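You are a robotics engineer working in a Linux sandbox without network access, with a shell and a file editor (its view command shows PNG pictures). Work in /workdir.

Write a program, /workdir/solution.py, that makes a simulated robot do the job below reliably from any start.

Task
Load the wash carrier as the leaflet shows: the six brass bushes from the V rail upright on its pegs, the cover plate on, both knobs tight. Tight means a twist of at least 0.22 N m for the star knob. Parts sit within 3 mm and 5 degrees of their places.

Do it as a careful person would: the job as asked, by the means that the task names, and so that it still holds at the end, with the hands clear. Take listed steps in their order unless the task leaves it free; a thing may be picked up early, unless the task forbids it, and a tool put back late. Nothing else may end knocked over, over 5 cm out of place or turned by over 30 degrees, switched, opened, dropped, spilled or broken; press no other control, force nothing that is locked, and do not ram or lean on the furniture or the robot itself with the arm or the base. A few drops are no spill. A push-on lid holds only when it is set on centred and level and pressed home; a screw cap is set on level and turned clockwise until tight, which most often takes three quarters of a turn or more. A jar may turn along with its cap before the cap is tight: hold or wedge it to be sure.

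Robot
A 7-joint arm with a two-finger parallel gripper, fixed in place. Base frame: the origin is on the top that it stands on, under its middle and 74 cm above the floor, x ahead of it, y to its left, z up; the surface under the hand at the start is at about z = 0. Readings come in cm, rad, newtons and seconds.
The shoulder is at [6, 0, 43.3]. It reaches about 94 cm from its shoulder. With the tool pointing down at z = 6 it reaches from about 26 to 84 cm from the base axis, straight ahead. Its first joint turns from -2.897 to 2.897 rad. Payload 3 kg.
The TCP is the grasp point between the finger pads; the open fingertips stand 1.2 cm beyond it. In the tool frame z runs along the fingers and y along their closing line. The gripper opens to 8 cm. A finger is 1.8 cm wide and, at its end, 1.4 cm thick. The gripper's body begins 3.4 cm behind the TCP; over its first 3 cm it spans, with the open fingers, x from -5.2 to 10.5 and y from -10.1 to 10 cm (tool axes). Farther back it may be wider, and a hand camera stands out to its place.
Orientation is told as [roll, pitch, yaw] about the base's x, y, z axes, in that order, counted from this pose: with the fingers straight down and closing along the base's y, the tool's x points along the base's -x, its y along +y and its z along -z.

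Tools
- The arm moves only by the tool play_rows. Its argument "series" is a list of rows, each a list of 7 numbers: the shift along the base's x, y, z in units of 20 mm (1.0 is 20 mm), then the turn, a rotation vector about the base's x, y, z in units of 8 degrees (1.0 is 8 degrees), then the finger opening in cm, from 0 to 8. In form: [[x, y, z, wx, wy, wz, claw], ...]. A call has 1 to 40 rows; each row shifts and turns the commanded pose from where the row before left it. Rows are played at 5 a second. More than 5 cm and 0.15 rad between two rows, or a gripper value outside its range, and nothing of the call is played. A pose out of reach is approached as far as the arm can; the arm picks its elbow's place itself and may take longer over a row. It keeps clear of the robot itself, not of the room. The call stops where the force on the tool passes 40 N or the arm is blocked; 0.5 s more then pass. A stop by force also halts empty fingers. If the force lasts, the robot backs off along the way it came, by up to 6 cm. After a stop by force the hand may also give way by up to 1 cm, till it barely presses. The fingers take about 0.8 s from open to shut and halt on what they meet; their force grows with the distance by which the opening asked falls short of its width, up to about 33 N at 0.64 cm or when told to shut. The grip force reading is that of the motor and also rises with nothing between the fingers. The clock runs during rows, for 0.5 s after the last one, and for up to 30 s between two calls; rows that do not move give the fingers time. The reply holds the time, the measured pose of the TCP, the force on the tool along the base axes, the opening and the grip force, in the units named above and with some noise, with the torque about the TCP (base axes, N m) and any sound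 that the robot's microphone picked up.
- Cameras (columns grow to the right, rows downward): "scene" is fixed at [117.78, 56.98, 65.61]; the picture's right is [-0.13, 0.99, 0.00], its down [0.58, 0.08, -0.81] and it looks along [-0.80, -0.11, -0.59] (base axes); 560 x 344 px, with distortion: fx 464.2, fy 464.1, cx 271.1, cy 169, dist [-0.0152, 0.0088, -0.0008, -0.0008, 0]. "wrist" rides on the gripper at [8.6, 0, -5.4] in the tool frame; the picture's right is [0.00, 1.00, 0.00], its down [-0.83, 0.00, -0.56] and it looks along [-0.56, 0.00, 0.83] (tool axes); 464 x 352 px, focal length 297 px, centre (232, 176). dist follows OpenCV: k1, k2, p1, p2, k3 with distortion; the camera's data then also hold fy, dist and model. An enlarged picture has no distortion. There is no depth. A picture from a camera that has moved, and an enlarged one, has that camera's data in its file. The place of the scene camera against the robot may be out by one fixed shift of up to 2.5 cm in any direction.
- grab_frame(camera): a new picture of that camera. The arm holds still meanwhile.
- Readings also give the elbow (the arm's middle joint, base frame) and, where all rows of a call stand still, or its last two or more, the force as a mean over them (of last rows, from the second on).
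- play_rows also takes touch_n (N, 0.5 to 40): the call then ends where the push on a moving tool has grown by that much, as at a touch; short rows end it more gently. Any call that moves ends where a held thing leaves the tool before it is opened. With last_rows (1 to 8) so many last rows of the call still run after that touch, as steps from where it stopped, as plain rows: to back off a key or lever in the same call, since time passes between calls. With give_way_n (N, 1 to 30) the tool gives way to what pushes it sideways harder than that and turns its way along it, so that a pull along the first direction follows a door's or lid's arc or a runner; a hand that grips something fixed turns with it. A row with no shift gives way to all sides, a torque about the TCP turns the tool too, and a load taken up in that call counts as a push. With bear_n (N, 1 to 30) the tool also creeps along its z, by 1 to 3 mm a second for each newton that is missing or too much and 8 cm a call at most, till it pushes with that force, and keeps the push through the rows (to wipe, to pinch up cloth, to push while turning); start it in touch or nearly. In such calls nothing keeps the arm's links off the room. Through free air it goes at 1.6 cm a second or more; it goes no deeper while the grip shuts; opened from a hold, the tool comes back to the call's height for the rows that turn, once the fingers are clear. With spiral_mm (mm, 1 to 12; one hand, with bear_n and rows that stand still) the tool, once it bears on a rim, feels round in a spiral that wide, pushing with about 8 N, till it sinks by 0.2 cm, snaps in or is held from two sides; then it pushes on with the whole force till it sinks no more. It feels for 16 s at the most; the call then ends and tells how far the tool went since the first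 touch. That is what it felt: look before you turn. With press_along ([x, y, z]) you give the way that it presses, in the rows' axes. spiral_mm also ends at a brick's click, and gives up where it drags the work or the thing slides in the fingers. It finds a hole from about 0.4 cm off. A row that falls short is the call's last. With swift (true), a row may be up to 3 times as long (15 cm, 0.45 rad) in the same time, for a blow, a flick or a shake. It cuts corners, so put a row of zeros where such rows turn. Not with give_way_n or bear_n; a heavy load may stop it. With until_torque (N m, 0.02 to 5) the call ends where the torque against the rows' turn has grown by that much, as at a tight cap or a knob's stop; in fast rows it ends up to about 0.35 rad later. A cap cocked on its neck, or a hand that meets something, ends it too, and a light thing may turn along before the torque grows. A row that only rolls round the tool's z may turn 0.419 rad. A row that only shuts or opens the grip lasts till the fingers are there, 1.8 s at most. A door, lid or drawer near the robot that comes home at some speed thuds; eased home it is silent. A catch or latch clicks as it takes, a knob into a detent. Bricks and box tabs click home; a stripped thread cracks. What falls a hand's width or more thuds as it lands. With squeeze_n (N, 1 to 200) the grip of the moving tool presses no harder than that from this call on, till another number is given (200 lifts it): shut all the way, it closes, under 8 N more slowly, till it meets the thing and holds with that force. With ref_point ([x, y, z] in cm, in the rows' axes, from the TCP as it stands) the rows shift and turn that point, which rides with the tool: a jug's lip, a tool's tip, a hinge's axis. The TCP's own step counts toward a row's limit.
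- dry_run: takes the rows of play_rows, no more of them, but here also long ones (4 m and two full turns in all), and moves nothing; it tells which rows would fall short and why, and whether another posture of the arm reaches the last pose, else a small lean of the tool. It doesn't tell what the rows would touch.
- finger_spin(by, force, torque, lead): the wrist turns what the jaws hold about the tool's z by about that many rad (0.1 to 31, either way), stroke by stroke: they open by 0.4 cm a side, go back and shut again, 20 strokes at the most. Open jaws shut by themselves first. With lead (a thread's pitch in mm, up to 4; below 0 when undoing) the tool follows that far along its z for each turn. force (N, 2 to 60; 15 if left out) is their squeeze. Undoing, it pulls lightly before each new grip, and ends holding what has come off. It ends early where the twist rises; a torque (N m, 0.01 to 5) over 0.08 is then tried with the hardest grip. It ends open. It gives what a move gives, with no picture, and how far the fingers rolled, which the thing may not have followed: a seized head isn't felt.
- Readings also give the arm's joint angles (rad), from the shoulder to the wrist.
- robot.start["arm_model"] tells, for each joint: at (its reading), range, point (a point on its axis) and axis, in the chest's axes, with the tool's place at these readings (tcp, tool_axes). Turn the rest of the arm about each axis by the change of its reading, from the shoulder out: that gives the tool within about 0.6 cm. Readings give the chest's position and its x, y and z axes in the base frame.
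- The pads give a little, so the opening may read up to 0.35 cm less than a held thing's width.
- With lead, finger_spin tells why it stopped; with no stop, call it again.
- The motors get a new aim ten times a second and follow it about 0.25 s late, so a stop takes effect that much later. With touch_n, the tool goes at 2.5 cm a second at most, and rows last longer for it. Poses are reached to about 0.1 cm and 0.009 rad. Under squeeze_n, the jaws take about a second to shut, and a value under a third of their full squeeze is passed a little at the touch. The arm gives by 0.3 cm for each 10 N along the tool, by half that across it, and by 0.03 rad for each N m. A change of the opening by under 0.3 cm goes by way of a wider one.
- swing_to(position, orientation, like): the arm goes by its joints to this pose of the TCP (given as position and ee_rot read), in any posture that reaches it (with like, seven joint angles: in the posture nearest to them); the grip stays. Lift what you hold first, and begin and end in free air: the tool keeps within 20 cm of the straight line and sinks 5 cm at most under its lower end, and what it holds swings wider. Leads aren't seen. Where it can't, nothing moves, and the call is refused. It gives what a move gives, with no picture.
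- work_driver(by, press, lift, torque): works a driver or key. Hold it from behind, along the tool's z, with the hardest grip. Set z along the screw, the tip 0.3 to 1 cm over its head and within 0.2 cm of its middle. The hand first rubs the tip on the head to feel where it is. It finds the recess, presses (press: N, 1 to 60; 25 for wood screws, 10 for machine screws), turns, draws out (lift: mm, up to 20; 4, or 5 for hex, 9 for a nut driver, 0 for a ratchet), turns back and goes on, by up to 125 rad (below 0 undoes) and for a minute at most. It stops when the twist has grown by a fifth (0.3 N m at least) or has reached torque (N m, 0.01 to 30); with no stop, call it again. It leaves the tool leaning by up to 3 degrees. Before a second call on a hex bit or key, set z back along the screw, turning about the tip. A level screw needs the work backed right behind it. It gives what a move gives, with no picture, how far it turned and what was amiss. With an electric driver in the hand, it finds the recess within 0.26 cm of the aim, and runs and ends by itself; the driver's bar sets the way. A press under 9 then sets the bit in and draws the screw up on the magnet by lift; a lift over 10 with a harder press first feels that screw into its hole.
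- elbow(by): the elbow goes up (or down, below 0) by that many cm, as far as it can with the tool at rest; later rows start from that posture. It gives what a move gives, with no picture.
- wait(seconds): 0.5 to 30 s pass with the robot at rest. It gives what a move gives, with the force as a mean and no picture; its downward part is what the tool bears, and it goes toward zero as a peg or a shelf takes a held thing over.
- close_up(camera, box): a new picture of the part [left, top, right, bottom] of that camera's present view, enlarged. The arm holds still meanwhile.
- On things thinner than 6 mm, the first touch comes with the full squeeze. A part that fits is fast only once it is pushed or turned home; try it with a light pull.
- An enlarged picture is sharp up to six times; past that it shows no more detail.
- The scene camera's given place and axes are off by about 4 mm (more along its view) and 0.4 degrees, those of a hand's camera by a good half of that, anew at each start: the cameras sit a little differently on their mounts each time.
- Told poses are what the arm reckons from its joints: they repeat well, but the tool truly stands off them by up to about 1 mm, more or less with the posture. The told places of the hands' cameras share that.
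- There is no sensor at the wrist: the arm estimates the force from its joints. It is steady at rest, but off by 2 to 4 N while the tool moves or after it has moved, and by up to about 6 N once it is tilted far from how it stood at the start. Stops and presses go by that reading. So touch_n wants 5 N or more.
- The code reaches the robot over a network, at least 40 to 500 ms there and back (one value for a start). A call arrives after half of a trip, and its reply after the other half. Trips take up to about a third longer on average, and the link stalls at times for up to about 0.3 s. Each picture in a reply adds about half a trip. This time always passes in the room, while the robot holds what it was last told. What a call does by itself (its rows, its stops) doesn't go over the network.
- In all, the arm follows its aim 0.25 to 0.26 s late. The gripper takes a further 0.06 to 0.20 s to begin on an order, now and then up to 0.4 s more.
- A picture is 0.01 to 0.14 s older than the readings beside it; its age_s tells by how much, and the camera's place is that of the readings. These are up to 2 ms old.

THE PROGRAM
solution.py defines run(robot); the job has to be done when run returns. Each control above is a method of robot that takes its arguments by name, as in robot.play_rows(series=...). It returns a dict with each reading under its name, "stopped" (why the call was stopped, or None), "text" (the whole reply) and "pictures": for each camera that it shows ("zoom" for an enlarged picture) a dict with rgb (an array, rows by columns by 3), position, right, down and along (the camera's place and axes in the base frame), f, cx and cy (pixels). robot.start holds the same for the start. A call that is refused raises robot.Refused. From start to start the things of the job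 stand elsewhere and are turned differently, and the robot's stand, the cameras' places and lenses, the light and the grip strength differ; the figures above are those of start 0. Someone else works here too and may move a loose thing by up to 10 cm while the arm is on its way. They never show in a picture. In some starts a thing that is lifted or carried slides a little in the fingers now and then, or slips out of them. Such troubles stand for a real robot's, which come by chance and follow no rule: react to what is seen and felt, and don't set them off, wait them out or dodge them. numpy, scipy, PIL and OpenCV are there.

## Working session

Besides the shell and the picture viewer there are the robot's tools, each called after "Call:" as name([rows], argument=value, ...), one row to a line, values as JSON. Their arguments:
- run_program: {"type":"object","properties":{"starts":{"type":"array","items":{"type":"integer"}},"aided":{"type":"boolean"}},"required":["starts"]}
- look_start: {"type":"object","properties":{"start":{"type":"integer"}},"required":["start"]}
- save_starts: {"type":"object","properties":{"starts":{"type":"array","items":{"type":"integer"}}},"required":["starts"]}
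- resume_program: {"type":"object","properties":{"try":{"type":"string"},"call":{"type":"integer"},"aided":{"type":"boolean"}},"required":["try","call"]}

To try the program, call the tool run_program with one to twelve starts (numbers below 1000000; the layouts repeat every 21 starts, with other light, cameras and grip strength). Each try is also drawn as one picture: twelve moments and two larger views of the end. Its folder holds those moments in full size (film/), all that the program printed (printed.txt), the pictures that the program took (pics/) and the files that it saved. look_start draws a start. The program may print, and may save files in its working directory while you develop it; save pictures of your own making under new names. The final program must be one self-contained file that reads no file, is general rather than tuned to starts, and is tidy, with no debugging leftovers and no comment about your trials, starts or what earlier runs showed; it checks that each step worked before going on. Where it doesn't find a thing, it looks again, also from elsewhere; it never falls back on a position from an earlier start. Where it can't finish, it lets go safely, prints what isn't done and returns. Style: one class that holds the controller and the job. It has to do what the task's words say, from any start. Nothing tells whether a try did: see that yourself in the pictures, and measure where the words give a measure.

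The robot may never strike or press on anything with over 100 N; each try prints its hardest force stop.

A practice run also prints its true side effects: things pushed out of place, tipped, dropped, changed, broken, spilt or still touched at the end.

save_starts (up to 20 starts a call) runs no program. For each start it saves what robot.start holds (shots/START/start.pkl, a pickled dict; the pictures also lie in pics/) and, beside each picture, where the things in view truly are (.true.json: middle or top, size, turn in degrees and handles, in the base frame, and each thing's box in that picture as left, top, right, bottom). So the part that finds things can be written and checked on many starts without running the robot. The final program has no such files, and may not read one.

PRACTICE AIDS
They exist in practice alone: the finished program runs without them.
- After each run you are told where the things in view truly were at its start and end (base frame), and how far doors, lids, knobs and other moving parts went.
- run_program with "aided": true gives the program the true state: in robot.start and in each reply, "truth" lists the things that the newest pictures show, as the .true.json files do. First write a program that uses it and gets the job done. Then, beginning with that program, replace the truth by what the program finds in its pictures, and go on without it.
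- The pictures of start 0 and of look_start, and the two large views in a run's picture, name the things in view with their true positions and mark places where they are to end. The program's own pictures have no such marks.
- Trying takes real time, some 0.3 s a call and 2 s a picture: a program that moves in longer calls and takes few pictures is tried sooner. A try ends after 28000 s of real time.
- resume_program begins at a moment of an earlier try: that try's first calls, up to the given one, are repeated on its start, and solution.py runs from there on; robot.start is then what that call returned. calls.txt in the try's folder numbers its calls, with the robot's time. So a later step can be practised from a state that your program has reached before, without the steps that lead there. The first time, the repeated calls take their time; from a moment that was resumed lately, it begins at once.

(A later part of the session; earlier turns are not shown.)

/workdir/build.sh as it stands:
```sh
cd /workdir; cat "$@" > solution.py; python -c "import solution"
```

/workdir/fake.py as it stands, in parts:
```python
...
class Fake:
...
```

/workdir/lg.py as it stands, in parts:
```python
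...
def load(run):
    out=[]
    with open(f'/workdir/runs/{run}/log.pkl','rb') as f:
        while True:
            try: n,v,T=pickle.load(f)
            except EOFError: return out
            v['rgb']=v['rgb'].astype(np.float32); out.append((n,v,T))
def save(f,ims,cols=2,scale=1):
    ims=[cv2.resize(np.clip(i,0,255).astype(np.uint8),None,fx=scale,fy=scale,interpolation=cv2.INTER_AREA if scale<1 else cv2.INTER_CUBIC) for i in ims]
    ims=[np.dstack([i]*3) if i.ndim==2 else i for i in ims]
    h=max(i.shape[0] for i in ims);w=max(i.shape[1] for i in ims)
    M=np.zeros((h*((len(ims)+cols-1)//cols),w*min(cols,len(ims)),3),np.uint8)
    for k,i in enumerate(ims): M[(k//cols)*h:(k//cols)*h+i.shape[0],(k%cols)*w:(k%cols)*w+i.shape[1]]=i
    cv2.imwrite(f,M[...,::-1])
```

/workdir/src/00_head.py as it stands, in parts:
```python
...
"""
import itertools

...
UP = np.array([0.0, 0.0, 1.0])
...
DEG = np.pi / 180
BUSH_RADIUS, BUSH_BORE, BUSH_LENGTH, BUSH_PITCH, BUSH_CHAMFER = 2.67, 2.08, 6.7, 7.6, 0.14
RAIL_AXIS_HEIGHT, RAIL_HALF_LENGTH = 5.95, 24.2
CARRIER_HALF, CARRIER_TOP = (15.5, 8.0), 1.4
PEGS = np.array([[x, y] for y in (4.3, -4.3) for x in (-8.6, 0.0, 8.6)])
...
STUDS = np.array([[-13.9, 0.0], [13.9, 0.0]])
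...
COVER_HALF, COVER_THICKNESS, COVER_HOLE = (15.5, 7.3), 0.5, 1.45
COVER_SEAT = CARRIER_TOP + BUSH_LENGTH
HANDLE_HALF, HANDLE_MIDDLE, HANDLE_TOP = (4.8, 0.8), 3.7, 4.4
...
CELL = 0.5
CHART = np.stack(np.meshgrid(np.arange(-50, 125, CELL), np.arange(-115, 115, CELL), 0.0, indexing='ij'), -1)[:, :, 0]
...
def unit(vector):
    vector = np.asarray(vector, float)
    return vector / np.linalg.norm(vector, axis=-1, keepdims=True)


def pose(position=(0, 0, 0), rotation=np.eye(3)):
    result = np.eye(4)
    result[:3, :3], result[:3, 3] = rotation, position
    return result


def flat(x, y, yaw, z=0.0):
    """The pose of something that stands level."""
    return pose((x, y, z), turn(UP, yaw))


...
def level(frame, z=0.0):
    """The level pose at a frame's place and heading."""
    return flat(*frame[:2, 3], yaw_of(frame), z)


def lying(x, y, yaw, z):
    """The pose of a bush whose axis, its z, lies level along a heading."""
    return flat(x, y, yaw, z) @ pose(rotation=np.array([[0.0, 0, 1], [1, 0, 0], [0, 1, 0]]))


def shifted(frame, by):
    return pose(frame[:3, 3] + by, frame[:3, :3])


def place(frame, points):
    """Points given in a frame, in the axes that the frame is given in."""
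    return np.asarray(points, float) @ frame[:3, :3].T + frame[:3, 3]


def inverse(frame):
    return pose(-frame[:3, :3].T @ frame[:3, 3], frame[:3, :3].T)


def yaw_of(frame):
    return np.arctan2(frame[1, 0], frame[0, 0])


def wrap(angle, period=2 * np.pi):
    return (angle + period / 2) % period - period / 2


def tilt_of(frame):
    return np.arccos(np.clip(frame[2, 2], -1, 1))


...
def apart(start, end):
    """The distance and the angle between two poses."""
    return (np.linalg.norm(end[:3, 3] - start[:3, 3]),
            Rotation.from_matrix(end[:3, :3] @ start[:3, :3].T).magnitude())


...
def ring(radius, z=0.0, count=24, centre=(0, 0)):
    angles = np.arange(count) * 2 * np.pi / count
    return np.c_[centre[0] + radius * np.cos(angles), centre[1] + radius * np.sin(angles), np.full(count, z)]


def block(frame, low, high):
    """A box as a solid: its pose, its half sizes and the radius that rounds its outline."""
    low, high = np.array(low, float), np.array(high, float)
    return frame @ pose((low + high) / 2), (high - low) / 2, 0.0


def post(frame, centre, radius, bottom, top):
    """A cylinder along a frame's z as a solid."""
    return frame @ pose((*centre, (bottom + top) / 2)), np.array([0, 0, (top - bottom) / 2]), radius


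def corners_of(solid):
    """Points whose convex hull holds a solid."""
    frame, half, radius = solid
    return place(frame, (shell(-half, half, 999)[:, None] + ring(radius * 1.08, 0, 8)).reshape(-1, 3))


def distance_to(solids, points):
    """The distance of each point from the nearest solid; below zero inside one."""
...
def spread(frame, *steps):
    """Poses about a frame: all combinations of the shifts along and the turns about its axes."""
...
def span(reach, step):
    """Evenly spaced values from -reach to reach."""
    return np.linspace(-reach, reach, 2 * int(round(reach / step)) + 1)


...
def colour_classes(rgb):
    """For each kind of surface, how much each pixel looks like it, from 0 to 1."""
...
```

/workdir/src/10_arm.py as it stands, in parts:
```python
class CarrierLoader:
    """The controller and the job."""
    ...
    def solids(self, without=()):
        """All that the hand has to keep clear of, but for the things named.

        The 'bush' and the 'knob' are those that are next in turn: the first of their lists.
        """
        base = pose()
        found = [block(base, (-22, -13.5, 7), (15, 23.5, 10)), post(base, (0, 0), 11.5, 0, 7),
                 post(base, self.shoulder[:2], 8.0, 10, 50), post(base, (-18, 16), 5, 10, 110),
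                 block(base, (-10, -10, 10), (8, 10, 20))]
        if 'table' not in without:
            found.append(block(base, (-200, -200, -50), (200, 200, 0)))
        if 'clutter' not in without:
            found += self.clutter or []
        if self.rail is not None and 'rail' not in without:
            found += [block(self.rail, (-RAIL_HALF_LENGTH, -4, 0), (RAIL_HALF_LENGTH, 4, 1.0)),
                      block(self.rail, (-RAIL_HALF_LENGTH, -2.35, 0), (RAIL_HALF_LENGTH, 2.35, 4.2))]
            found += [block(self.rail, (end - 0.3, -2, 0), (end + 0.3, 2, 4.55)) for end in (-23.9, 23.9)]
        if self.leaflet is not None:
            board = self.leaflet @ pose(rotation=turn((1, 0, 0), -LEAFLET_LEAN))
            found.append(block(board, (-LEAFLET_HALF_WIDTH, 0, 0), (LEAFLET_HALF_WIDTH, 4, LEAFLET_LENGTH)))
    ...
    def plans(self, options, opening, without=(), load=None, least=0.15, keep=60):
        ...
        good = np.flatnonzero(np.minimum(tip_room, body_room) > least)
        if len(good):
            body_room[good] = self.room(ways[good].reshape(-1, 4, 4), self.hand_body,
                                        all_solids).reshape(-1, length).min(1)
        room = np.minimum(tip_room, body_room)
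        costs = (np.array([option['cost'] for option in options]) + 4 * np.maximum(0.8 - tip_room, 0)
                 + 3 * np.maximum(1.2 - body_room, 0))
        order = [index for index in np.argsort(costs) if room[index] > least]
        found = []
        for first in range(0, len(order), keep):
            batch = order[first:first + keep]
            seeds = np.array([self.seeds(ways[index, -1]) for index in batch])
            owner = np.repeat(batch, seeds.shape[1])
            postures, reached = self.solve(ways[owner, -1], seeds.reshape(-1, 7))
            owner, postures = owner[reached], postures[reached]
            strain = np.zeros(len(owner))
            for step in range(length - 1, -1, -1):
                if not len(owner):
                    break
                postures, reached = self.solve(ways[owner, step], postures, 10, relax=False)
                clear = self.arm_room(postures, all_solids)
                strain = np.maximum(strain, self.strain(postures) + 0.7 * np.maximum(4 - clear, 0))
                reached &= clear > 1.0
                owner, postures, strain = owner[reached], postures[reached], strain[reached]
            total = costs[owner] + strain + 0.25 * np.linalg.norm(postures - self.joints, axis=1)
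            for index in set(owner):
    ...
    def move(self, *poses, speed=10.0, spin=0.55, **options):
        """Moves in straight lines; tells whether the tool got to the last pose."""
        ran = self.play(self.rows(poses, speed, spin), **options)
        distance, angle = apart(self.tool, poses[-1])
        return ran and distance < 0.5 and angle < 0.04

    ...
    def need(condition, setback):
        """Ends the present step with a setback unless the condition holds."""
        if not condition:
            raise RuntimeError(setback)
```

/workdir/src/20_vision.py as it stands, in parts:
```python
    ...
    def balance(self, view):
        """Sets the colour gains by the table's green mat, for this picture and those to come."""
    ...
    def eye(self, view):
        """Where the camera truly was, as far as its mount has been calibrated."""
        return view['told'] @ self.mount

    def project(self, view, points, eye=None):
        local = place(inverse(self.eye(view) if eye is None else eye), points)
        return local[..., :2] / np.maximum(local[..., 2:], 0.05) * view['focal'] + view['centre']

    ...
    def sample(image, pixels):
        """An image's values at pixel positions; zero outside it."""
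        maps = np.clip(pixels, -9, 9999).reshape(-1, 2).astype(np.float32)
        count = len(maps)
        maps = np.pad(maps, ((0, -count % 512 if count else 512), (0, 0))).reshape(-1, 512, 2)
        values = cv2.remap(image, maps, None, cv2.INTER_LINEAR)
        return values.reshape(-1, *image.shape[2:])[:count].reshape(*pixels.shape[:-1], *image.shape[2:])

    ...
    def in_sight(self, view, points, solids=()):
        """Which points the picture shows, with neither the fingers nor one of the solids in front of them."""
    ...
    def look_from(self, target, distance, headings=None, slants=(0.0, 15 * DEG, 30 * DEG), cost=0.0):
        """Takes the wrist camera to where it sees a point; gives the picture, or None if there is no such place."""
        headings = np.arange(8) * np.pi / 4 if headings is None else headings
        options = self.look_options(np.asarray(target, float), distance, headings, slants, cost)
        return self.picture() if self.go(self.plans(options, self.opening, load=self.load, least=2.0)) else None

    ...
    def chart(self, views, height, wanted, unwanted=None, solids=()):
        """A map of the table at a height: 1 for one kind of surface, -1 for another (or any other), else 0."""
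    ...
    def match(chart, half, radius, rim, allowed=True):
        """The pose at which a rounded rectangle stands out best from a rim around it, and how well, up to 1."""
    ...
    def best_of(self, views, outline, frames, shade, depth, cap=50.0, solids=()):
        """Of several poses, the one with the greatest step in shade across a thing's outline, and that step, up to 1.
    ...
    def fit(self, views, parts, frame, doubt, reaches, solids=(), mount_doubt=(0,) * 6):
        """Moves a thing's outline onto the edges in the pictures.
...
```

```bash
cd /workdir && cat > src/30_find.py <<'EOF'
    # ------------------------------------------------------------------ finding things

    def find_rail(self):
        """Looks round from high up for the row of bushes and the carrier; the rail's y points away from the carrier."""
        offset = self.tool[:3, 3] - self.shoulder
        views = []
        for bearing in np.arctan2(offset[1], offset[0]) + np.array([0, -0.7, 0.7, -1.4, 1.4, -2.1, 2.1]):
            target = place(flat(*self.shoulder[:2], bearing), (44, 0, 0))
            view = self.look_from(target, 62, bearing + np.array([1, -1, 0]) * np.pi / 2, (0, 10 * DEG), 0.5)
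            if view is None:
                continue
            views.append(self.balance(view))
            row, row_score = self.match(self.chart(views, RAIL_AXIS_HEIGHT, 'brass'), (3 * BUSH_PITCH - 0.5, 2.4), 0, 3)
            carrier, carrier_score = self.match(self.chart(views, CARRIER_TOP, 'white', 'mat'), CARRIER_HALF, 0, 2.5)
            if row_score > 0.4 and carrier_score > 0.5:
                self.rail = row if place(inverse(row), carrier[:3, 3])[1] < 0 else row @ flat(0, 0, np.pi)
                return views
        raise RuntimeError('the rail and the carrier were not found')

    def survey(self):
        """Looks at the table from above, from more places while something is missing, and notes what is where."""
        self.move(shifted(self.tool, UP * max(0.0, min(42 - self.tool[2, 3], 10))), speed=15.0)
        first = self.rail is None
        views = self.find_rail() if first else []
        outward = np.sign(place(inverse(self.rail), self.shoulder)[0]) * -1
        across = yaw_of(self.rail) + np.array([1, -1, 0, 2]) * np.pi / 2
        places = [(-14, -5), (28, -5), (-18, 12), (14, 10), (5, -22), (46, -12), (-34, -18)]
        for count, (along, aside) in enumerate(places):
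            view = self.look_from(place(self.rail, (outward * along, aside, 0)), 58, across, cost=1.0)
            if view is not None:
                views.append(self.balance(view))
            if count and views:
                if first:
                    self.fit_rail(views)
                if self.read_table(views):
                    break
        self.need(self.carrier is not None, 'the carrier was not found')
        return views

    def read_table(self, views):
        """Notes what the pictures show; tells whether all that is needed next was among it."""
        self.find_leaflet(views)
        found = self.find_cover(views) & self.find_carrier(views)
        if not found:
            return False
        self.find_bushes(views)
        self.find_knobs(views)
        self.find_free_table(views)
        if len(self.filled) + len(self.bushes) < len(PEGS):
            self.find_stray_bushes(views)
        return (len(self.filled) + len(self.bushes) >= len(PEGS)
                and (not self.cover_on or len(self.knobs) + len(self.knobs_on) >= len(STUDS)))

    def fit_rail(self, views):
        row = lying(*self.rail[:2, 3], yaw_of(self.rail), RAIL_AXIS_HEIGHT)
        outline = functools.partial(self.flank_outline, half_length=2.5 * BUSH_PITCH + BUSH_LENGTH / 2)
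        row, _ = self.best_of(views, outline, spread(row, span(1, 0.25), [0], span(2, 0.5), [0], span(0.04, 0.01)),
                              goldness, 0.4)
        row, _ = self.fit(views, [(outline, goldness)], row, (1, 0, 1, 0, 0.05, 0), (0.6, 0.4))
        self.rail = flat(*row[:2, 3], np.arctan2(row[1, 2], row[0, 2]))

    def find_leaflet(self, views):
        """Finds the leaflet's stand behind the rail; if it doesn't show, it is taken to stand close behind it."""
        frames = spread(self.rail @ pose((0, 16, 0)), span(20, 2), span(12, 1.2), [0], [0], [0], span(0.44, 0.04))
        leaflet, score = self.best_of(views, self.leaflet_outline, frames, whiteness, 1.2, 60.0)
        if score > 0.4:
            self.leaflet, _ = self.fit(views, [(self.leaflet_outline, whiteness)], leaflet, (2, 2, 0, 0, 0, 0.1),
                                       (1.5, 0.7))
        elif self.leaflet is None:
            self.leaflet = self.rail @ pose((0, 5, 0))

    def find_cover(self, views):
        """Finds the cover, on the table or higher up, and notes whether it is seated on the carrier."""
        best, best_share = None, 0.45
        for height in (0.0, COVER_SEAT, 4.0):
            cover, score = self.match(self.chart(views, height + COVER_THICKNESS, 'blue'), COVER_HALF, 0, 2.5)
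            if score > 0.4 and best_share < 0.7:
                cover, share = self.fit_cover(views, shifted(cover, UP * height), height > 0, (1.5, 0.8, 0.4))
                if share > best_share:
                    best, best_share = cover, share
        if best is not None:
            self.cover = best
        return best is not None

    def fit_cover(self, views, cover, raised, reaches=(0.8, 0.4, 0.2)):
        doubt = (1, 1, 1, 0.1, 0.1, 0.1) if raised else (1, 1, 0, 0, 0, 0.1)
        return self.fit(views, [(self.cover_outline, blueness)], cover, doubt, reaches,
                        [block(cover, (*np.negative(HANDLE_HALF), 0.8), (*HANDLE_HALF, HANDLE_TOP))])

    def find_carrier(self, views):
        """Finds the carrier, by the cover where that lies on it."""
        covered = self.cover is not None and self.cover[2, 3] > COVER_SEAT - 1.0
        if covered:
            carrier = level(self.cover)
        else:
            carrier, score = self.match(self.chart(views, CARRIER_TOP, 'white', 'mat'), CARRIER_HALF, 0, 2.5)
            if score < 0.35:
                return False
        before = self.rail if self.carrier is None else self.carrier
        carrier = flat(*carrier[:2, 3], yaw_of(before) + wrap(yaw_of(carrier) - yaw_of(before), np.pi))
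        seated = covered and self.cover[2, 3] < COVER_SEAT + 0.5 and tilt_of(self.cover) < 2 * DEG
        if seated or self.carrier is None or not covered:
            self.carrier = carrier
        self.cover_on = seated
        return covered or self.fit_carrier(views, (1.2, 0.6, 0.3))

    def fit_carrier(self, views, reaches=(0.6, 0.3, 0.2), hidden_by=(), mount_doubt=(0,) * 6):
        """Corrects the carrier's place by its outline; tells whether the outline was found."""
        carrier, share = self.fit(views, [(self.carrier_outline, whiteness)], self.carrier, (1, 1, 0, 0, 0, 0.1), reaches,
                                  self.solids(('table', 'carrier')) + list(hidden_by), mount_doubt)
        if share > 0.55:
            self.carrier = carrier
        return share > 0.55

    def calibrate(self):
        """Finds how the wrist camera sits on its mount, from pictures of the carrier taken from all sides."""
        middle, views = place(self.carrier, (0, 0, CARRIER_TOP)), []
        for side, distance, slant in ((1, 29, 0), (0, 33, 25), (-1, 27, 0), (2, 30, 20)):
            views.append(self.look_from(middle, distance, [yaw_of(self.carrier) + side * np.pi / 2],
                                        np.array([slant, slant + 10, slant - 12]) * DEG))
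        views = [view for view in views if view is not None]
        self.need(len(views) > 1, 'the camera could not be taken round the carrier')
        shares = [self.fit([view], [(self.carrier_outline, whiteness)], self.carrier, (0.3, 0.3, 0.3, 0, 0, 0.01),
                           (0.8, 0.4, 0.3))[1] for view in views]
        self.need(min(shares) > 0.5, 'the carrier has been moved')
        self.need(self.fit_carrier(views, (0.8, 0.4, 0.2, 0.2), mount_doubt=(0.2,) * 3 + (0.004,) * 3),
                  'the carrier has been moved')
        self.calibrated = True

    def seat(self, peg):
        """The pose of a bush on a peg."""
        return self.carrier @ pose((*PEGS[peg], CARRIER_TOP + BUSH_LENGTH / 2))

    def find_bushes(self, views):
        """Notes which pegs bear a bush and where bushes lie in the rail."""
        if self.cover[2, 3] < COVER_SEAT - 1.0:
            self.filled = [peg for peg in range(len(PEGS)) if self.bears_bush(views, peg)]
        along = span(RAIL_HALF_LENGTH, 0.2)
        points = place(self.rail, np.stack(np.meshgrid(along, span(1.6, 0.4), RAIL_AXIS_HEIGHT + 0.6), -1)[:, :, 0])
        brass = np.ones(len(along))
        for view in views:
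            pixels = self.project(view, points)
            seen = self.sample(view['open'], pixels).min(0) > 0.99
            values = np.sort(self.sample(colour_classes(view['rgb'])['brass'], pixels), 0)[-3]
            brass = np.where(seen, np.minimum(brass, values), brass)
        stretches, _ = ndimage.label(ndimage.binary_closing(np.pad(brass > 0.4, 20), np.ones(13))[20:-20])
        self.bushes = []
        for (stretch,) in ndimage.find_objects(stretches):
            start, end = along[stretch][[0, -1]]
            count = int(round((end - start + 0.5) / BUSH_PITCH))
            for middle in (start + end) / 2 + BUSH_PITCH * (np.arange(count) - (count - 1) / 2):
                self.bushes.append(lying(*place(self.rail, (middle, 0, 0))[:2], yaw_of(self.rail), RAIL_AXIS_HEIGHT))
        self.bushes.sort(key=lambda bush: -np.linalg.norm(bush[:3, 3] - self.shoulder))

    def bears_bush(self, views, peg):
        """Whether the rim of a bush shows where it would be on a peg."""
        rim = place(self.seat(peg), ring((BUSH_RADIUS + BUSH_BORE) / 2, BUSH_LENGTH / 2))
        views = [view for view in views if self.in_sight(view, rim).mean() > 0.8]
        if not views:
            return peg in self.filled
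        view = max(views, key=lambda one: unit(self.eye(one)[:3, 3] - rim.mean(0))[2])
        brass = self.sample(colour_classes(view['rgb'])['brass'], self.project(view, rim))
        return brass[self.in_sight(view, rim)].mean() > (0.3 if peg in self.filled else 0.65)

    def find_stray_bushes(self, views):
        """Takes a closer look at brass that shows neither in the rail nor on the pegs."""
        grown = [(frame, half + 0.6, radius) for frame, half, radius in self.solids(('table', 'carrier', 'rail', 'plate'))]
        brass = ndimage.uniform_filter(np.maximum(self.chart(views, 4.0, 'brass', 'mat', grown), 0), 11)
        brass *= np.linalg.norm((CHART - self.shoulder)[..., :2], axis=2) < 88
        for _ in range(3):
            cell = np.unravel_index(brass.argmax(), brass.shape)
            if brass[cell] < 0.08 or len(self.filled) + len(self.bushes) >= len(PEGS):
                return
            brass *= np.linalg.norm(CHART - CHART[cell], axis=2) > 6.5
            view = self.look_from(CHART[cell] + UP * 4, 30)
            bush = None if view is None else self.recognise_bush(view, CHART[cell])
            if bush is not None and all(apart(bush, other)[0] > 4 for other in self.bushes):
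                self.bushes.insert(0, bush)

    def recognise_bush(self, view, spot):
        """The pose of a bush that stands or lies near a spot, or None."""
        floor = CARRIER_TOP * (distance_to([block(self.carrier, (*np.negative(CARRIER_HALF), -1), (*CARRIER_HALF, 1))],
                                           spot[None])[0] < 0)
        steps = span(3.5, 0.25)
        upright, rim_score = self.best_of([view], self.rim_outline,
                                          spread(pose(spot + UP * (floor + BUSH_LENGTH / 2)), steps, steps), goldness, 0.25)
        if rim_score > 0.55:
            return self.fit([view], [(self.rim_outline, goldness)], upright, (1, 1, 0, 0, 0, 0), (0.3, 0.2))[0]
        steps = span(3.2, 0.4)
        bush, score = max((self.best_of([view], self.flank_outline,
                                        spread(lying(*spot[:2], yaw, floor + BUSH_RADIUS), steps, [0], steps), goldness, 0.6)
                           for yaw in np.arange(0, 180, 7.5) * DEG), key=lambda found: found[1])
        if score > 0.5:
            return self.fit([view], [(self.flank_outline, goldness)], bush, (1, 0, 1, 0, 0.2, 0), (0.6, 0.4))[0]
        return None

    def within_bench(self):
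        """For each cell of the chart, how far it lies inside the outline round all that stands on the table."""
        feet = [corners_of(solid) for solid in self.solids(('table', 'clutter'))[FRAME_SOLIDS:] if solid[1].max() < 99]
        hull = cv2.convexHull(((np.vstack([ring(10.0), *feet]) - CHART[0, 0])[:, 1::-1] / CELL).round().astype(np.int32))
        inside = cv2.fillConvexPoly(np.zeros(CHART.shape[:2], np.uint8), hull, 1)
        return CELL * (cv2.distanceTransform(inside, cv2.DIST_L2, 3) - cv2.distanceTransform(1 - inside, cv2.DIST_L2, 3))

    def find_knobs(self, views):
        """Notes dark round spots on the mat as knobs; each is checked from close by before it is gripped."""
        self.knobs = []
        dark = self.chart(views, 1.6, 'dark', 'mat', self.solids(('table', 'clutter')))
        allowed = self.within_bench() > -14
        for _ in range(len(STUDS) - len(self.knobs_on)):
            for other in [knob[:3, 3] for knob in self.knobs] + self.false_knobs:
                allowed &= np.linalg.norm(CHART - other, axis=2) > 3.0
            knob, score = self.match(dark, (0, 0), 1.7, 1.8, allowed)
            if score > 0.4:
                self.knobs.append(knob)

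    def find_free_table(self, views):
        """Notes where the bare mat shows, and, the first time, what else lies about."""
        solids = self.solids(('table', 'clutter'))
        mat = self.chart(views, 0.0, 'mat', solids=solids)
        self.mat = mat > 0
        if self.clutter is None:
            grown = [(frame, half + 1.0, radius) for frame, half, radius in solids]
            other = (self.chart(views, 1.5, 'mat', solids=grown) < -0.3) & (self.chart(views, 1.5, 'dark', solids=grown) < 0)
            blobs, count = ndimage.label(ndimage.binary_opening(ndimage.binary_closing(other, iterations=2), iterations=2))
            self.clutter = []
            for label in range(1, count + 1):
                centre, size, angle = cv2.minAreaRect(CHART[blobs == label][:, :2].astype(np.float32))
                if min(size) > 2.5 and max(size) < 35 and np.linalg.norm(centre - self.shoulder[:2]) < 100:
                    half = np.array(size) / 2 + 0.5
                    self.clutter.append(block(flat(*centre, angle * DEG), (*-half, 0), (*half, 5.5)))

    def free_spots(self, radius):
        """Places on the bare mat with that much room round them, each with a cost, the best first."""
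        bare = CELL * cv2.distanceTransform(ndimage.binary_closing(self.mat).astype(np.uint8), cv2.DIST_L2, 5)
        reach = np.linalg.norm((CHART - self.shoulder)[..., :2], axis=2)
        inside = self.within_bench()
        usable = (bare > radius) & (inside > -3) & (reach > 22) & (reach < 77)
        spots = CHART[usable]
        room = np.minimum(distance_to(self.solids(('table',)), spots + UP * 0.4), bare[usable] + 1.0) - radius
        costs = (0.35 * np.maximum(5 - room, 0) + 0.2 * np.maximum(2 - inside[usable], 0)
                 + 0.04 * np.maximum(np.abs(reach[usable] - 50) - 14, 0)
                 + 0.02 * np.linalg.norm(spots - self.carrier[:3, 3], axis=1)
                 + 1.0 * (place(inverse(self.rail), spots)[:, 1] > 0))
        costs[room < 1.2] = np.inf
        found = []
        while len(found) < 24 and np.isfinite(costs).any():
            best = costs.argmin()
            found.append((spots[best, :2], costs[best]))
            costs[np.linalg.norm(spots - spots[best], axis=1) < 3.2] = np.inf
        return found

EOF
python - <<'EOF'
s=open('/workdir/src/00_head.py').read()
s=s.replace('import itertools','import functools\nimport itertools')
open('/workdir/src/00_head.py','w').write(s)
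s=open('/workdir/src/10_arm.py').read()
s=s.replace('''        found = [block(base, (-22, -13.5, 7), (15, 23.5, 10)), post(base, (0, 0), 11.5, 0, 7),
                 post(base, self.shoulder[:2], 8.0, 10, 50), post(base, (-18, 16), 5, 10, 110),
                 block(base, (-10, -10, 10), (8, 10, 20))]
        if 'table' not in without:
            found.append(block(base, (-200, -200, -50), (200, 200, 0)))
''','''        found = []
        if 'stand' not in without:
            found += [block(base, (-22, -13.5, 7), (15, 23.5, 10)), post(base, (0, 0), 11.5, 0, 7),
                      post(base, self.shoulder[:2], 8.0, 10, 50), post(base, (-18, 16), 5, 10, 110),
                      block(base, (-10, -10, 10), (8, 10, 20))]
        if 'table' not in without:
            found.append(block(base, (-200, -200, -50), (200, 200, 0)))
            if self.rail is not None:
                found.append(block(self.rail, (-200, WALL_DISTANCE, 0), (200, 200, 200)))
''')
open('/workdir/src/10_arm.py','w').write(s)
s=open('/workdir/src/30_find.py').read()
s=s.replace("self.solids(('table', 'clutter'))[FRAME_SOLIDS:] if solid[1].max() < 99]","self.solids(('table', 'clutter', 'stand'))]")
open('/workdir/src/30_find.py','w').write(s)
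s=open('/workdir/src/00_head.py').read()
s=s.replace("RAIL_AXIS_HEIGHT, RAIL_HALF_LENGTH = 5.95, 24.2","RAIL_AXIS_HEIGHT, RAIL_HALF_LENGTH, WALL_DISTANCE = 5.95, 24.2, 42.0")
open('/workdir/src/00_head.py','w').write(s)
EOF
sh build.sh src/00_head.py src/10_arm.py src/20_vision.py src/30_find.py
cat > off.py <<'EOF'
import sys; sys.path.insert(0,'/workdir')
import solution as S, fake, numpy as np, lg, cv2, time
from solution import *
np.set_printoptions(precision=2,suppress=True,linewidth=200)
def fresh(i):
    f=fake.Fake(i%21 if i%21<20 else 0,S); m=S.CarrierLoader(f); f.m=m; return m
def old(v,m):
    return {'rgb':v['rgb']*m.gain,'told':v['told'],'focal':float(np.ravel(v['focal'])[0]),'centre':v['centre'],'open':v['open'].astype(np.float32),'tool':v.get('tool')}
def xyw(f): return None if f is None else np.array([*f[:3,3],yaw_of(f)/DEG])
def draw(m,v,parts,frame,im=None,col=(255,0,0)):
    im=np.clip(v['rgb'],0,255).astype(np.uint8).copy() if im is None else im
    for o in parts:
        e=o(place(inverse(frame),m.eye(v)[:3,3]))
        for p in m.project(v,place(frame,e[:,:3])): cv2.circle(im,tuple(np.clip(p*8,-9999,99999).round().astype(int)),7,col,-1,cv2.LINE_AA,3)
    return im
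def top(m,spots=()):
    im=np.zeros((*CHART.shape[:2],3),np.uint8); im[m.mat]=(40,120,60)
    im[distance_to(m.solids(('table','clutter')),CHART+UP*0.3)<0]=(200,200,200)
    if m.clutter: im[distance_to(m.clutter,CHART+UP*0.3)<0]=(200,80,0)
    for k in m.knobs: im[np.linalg.norm(CHART-k[:3,3],axis=2)<2]=(255,0,255)
    for k in m.bushes: im[np.linalg.norm((CHART-k[:3,3])[...,:2],axis=2)<2]=(255,200,0)
    for s,c in spots: im[np.linalg.norm(CHART[...,:2]-s,axis=2)<0.8]=(0,255,255)
    return im
EOF
cat > tmp/a.py <<'EOF'
import sys; sys.path.insert(0,'.')
from off import *
ims=[]
for s in (0,1,15,19):
    m=fresh(s); L=lg.load(f'007_start{s}'); views=[m.balance(old(v,m)) for n,v,T in L[:2]]
    T={t['name']+str(t['centre']):t for n,v,T in L[:2] for t in T}.values()
    t0=time.time()
    row,a=m.match(m.chart(views[:1],RAIL_AXIS_HEIGHT,'brass'),(3*BUSH_PITCH-0.5,2.4),0,3); c,b=m.match(m.chart(views[:1],CARRIER_TOP,'white','mat'),CARRIER_HALF,0,2.5)
    m.rail=row if place(inverse(row),c[:3,3])[1]<0 else row@flat(0,0,np.pi); m.fit_rail(views); ok=m.read_table(views)
    print(s,ok,'%.1fs'%(time.time()-t0),'scores %.2f %.2f'%(a,b),'gain',m.gain,'\n rail',xyw(m.rail),'car',xyw(m.carrier),'cov',xyw(m.cover),'leaf',xyw(m.leaflet@pose((0,9.65,0))),'\n knobs',[k[:2,3] for k in m.knobs],m.filled,np.array([place(inverse(m.rail),b[:3,3])[0] for b in m.bushes]))
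    print(' true',np.mean([t['centre'][:2] for t in T if 'bush' in t['name']],0),[(t['centre'][:2],t['yaw']) for t in T if 'bush' not in t['name']])
    ims.append(top(m,m.free_spots(BUSH_RADIUS)))
lg.save('tmp/m.png',ims,2,1.5)
EOF
python tmp/a.py
```

```text
0 True 4.1s scores 0.71 0.95 gain [0.86 0.87 0.9 ] 
 rail [23.23 44.63  0.   45.26] car [42.63 37.11  0.   31.2 ] cov [ 55.52  67.3    0.   128.8 ] leaf [ 6.48 54.96  0.   45.21] 
 knobs [array([28., 18.]), array([21., 23.])] [] [ 19.   11.4   3.8  -3.8 -11.4 -19. ]
 true [23.33 44.55] [([42.3, 37.1], 31.0), ([55.2, 67.1], 129.0), ([27.8, 18.0], 103.0), ([21.0, 23.1], 85.0)]
1 True 3.2s scores 0.75 0.95 gain [0.97 0.96 0.95] 
 rail [ 37.49 -30.09   0.   -45.57] car [ 23.47 -43.59   0.   -47.75] cov [ 49.03 -66.55   0.   126.96] leaf [ 53.03 -15.3    0.   -39.01] 
 knobs [array([  9.5, -21.5]), array([ 27. , -11.5])] [] [ 18.9  11.3   3.7  -3.9 -11.5 -19.1]
 true [ 37.47 -30.4 ] [([23.4, -43.7], -48.0), ([49.0, -66.7], -53.0), ([27.2, -11.6], 55.0), ([9.6, -21.7], -121.0)]
15 True 3.3s scores 0.86 0.97 gain [0.94 0.95 0.89] 
 rail [48.22 15.31  0.    0.24] car [55.41 -0.87  0.   -9.41] cov [91.24  8.94  0.   29.17] leaf [46.43 32.02  0.    5.19] 
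 knobs [array([19.5, -0.5]), array([30.5, -4. ])] [] [ 18.9  11.3   3.7  -3.9 -11.5 -19.1]
 true [48. 15.] [([55.0, -1.1], 171.0), ([90.8, 8.7], -151.0), ([29.9, -4.4], -76.0), ([19.1, -0.8], -96.0)]
19 True 3.9s scores 0.73 0.93 gain [0.88 0.98 1.01] 
 rail [48.09 15.15  0.    0.4 ] car [45.24 -1.67  0.   17.55] cov [ 90.36   2.27   0.   156.51] leaf [51.47 38.27  0.   -9.66] 
 knobs [array([42., 21.]), array([16.5, 10. ])] [] [ 18.9  11.3   3.7  -3.9 -11.5 -19.1]
 true [48. 15.] [([44.9, -1.8], -163.0), ([89.9, 2.1], 156.0), ([41.8, 21.1], -162.0), ([16.4, 10.0], 16.0)]
```

View /workdir/tmp/m.png

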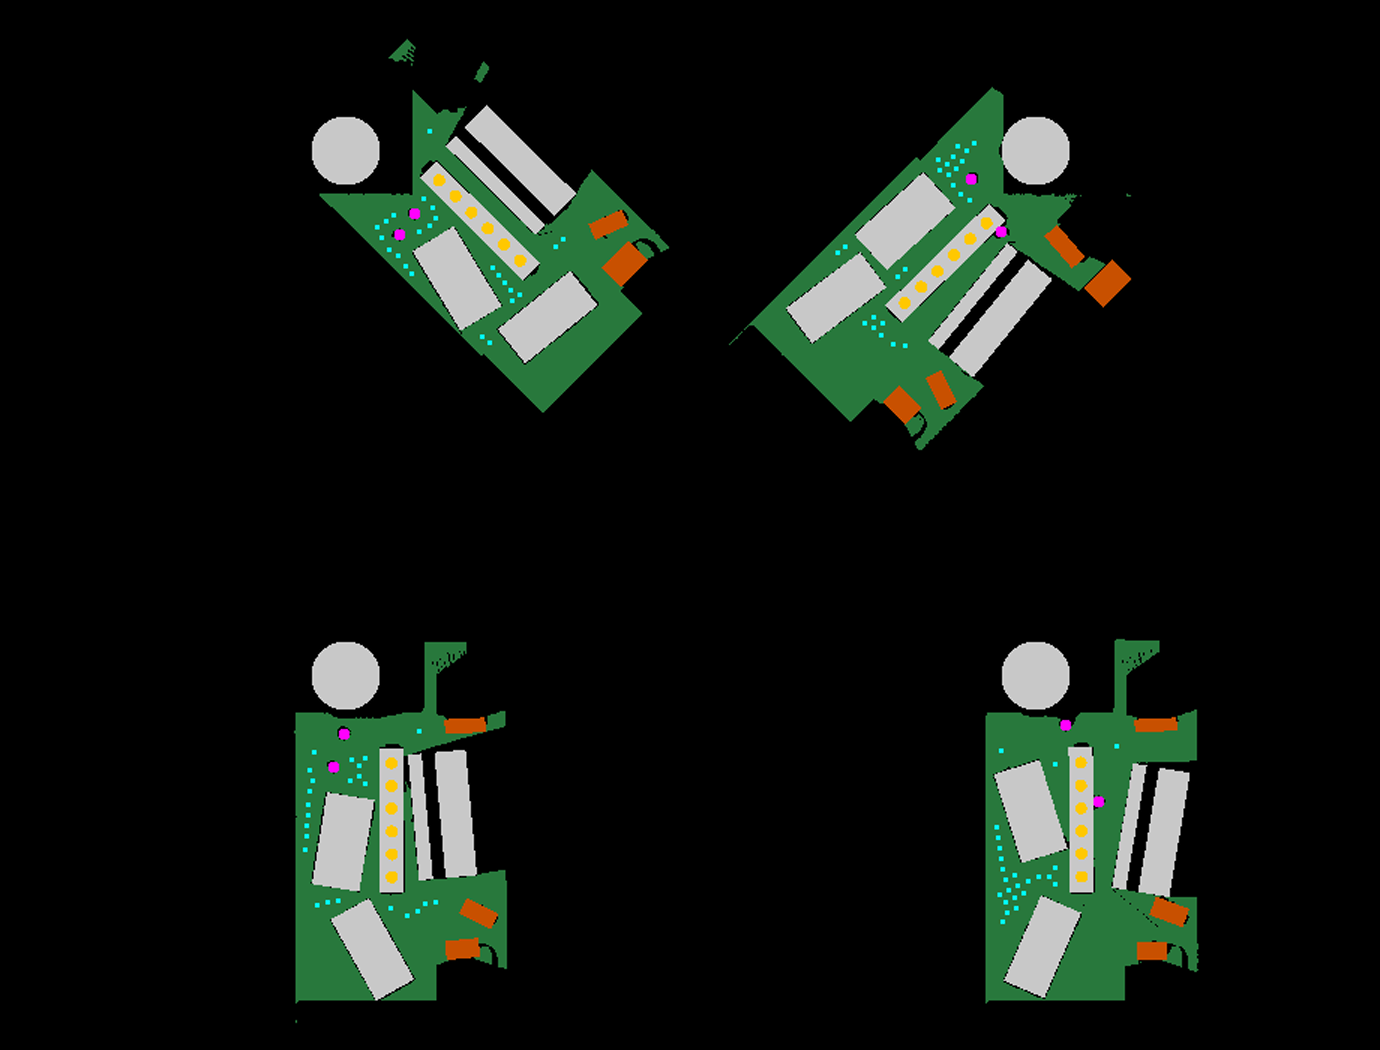

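```bash
cd /workdir && ls -la . src old/src_v1 && cat build.sh
```

```text
.:
total 144
drwxr-xr-x  9 agent agent  4096 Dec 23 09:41 .
drwxr-xr-x 22 root  root   4096 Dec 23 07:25 ..
-rw-r--r--  1 agent agent    65 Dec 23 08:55 build.sh
-rw-r--r--  1 agent agent  1153 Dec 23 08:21 fake.py
-rw-r--r--  1 agent agent   842 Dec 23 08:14 kin.py
-rw-r--r--  1 agent agent  1743 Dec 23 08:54 lay.py
-rw-r--r--  1 agent agent   805 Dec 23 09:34 lg.py
-rw-r--r--  1 agent agent  6500 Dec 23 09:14 log.txt
-rw-r--r--  1 agent agent  1869 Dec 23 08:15 meas.py
-rw-r--r--  1 agent agent   682 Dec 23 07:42 mont.py
-rw-r--r--  1 agent agent  1390 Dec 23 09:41 off.py
drwxr-xr-x  3 agent agent  4096 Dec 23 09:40 old
drwxr-xr-x  2 agent agent  4096 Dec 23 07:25 pics
drwxr-xr-x 18 agent agent  4096 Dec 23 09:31 runs
-rw-r--r--  1 agent agent  2250 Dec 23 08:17 scn.py
drwxr-xr-x 22 agent agent  4096 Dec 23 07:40 shots
-rw-r--r--  1 agent agent 60239 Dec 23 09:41 solution.py
drwxr-xr-x  2 agent agent  4096 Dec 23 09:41 src
drwxr-xr-x  3 agent agent  4096 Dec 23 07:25 start0
drwxr-xr-x  2 agent agent  4096 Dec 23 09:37 tmp

old/src_v1:
total 76
drwxr-xr-x 2 agent agent  4096 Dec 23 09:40 .
drwxr-xr-x 3 agent agent  4096 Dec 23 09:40 ..
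-rw-r--r-- 1 agent agent  5736 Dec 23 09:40 00_head.py
-rw-r--r-- 1 agent agent 18703 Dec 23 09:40 10_arm.py
-rw-r--r-- 1 agent agent 11758 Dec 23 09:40 20_vision.py
-rw-r--r-- 1 agent agent  5401 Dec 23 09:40 dev_bush.py
-rw-r--r-- 1 agent agent  6192 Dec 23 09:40 dev_job1.py
-rw-r--r-- 1 agent agent  3623 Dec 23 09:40 dev_job2.py
-rw-r--r-- 1 agent agent  1746 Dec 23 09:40 dev_res.py
-rw-r--r-- 1 agent agent   237 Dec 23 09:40 dev_run.py

src:
total 104
drwxr-xr-x 2 agent agent  4096 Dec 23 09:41 .
drwxr-xr-x 9 agent agent  4096 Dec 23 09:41 ..
-rw-r--r-- 1 agent agent  8413 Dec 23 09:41 00_head.py
-rw-r--r-- 1 agent agent 20010 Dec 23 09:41 10_arm.py
-rw-r--r-- 1 agent agent 16521 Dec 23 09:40 20_vision.py
-rw-r--r-- 1 agent agent 15295 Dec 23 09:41 30_find.py
-rw-r--r-- 1 agent agent  5401 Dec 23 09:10 dev_bush.py
-rw-r--r-- 1 agent agent  6192 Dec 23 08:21 dev_job1.py
-rw-r--r-- 1 agent agent  3623 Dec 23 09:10 dev_job2.py
-rw-r--r-- 1 agent agent  1746 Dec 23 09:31 dev_res.py
-rw-r--r-- 1 agent agent   237 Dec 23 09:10 dev_run.py
cd /workdir; cat "$@" > solution.py; python -c "import solution"
```

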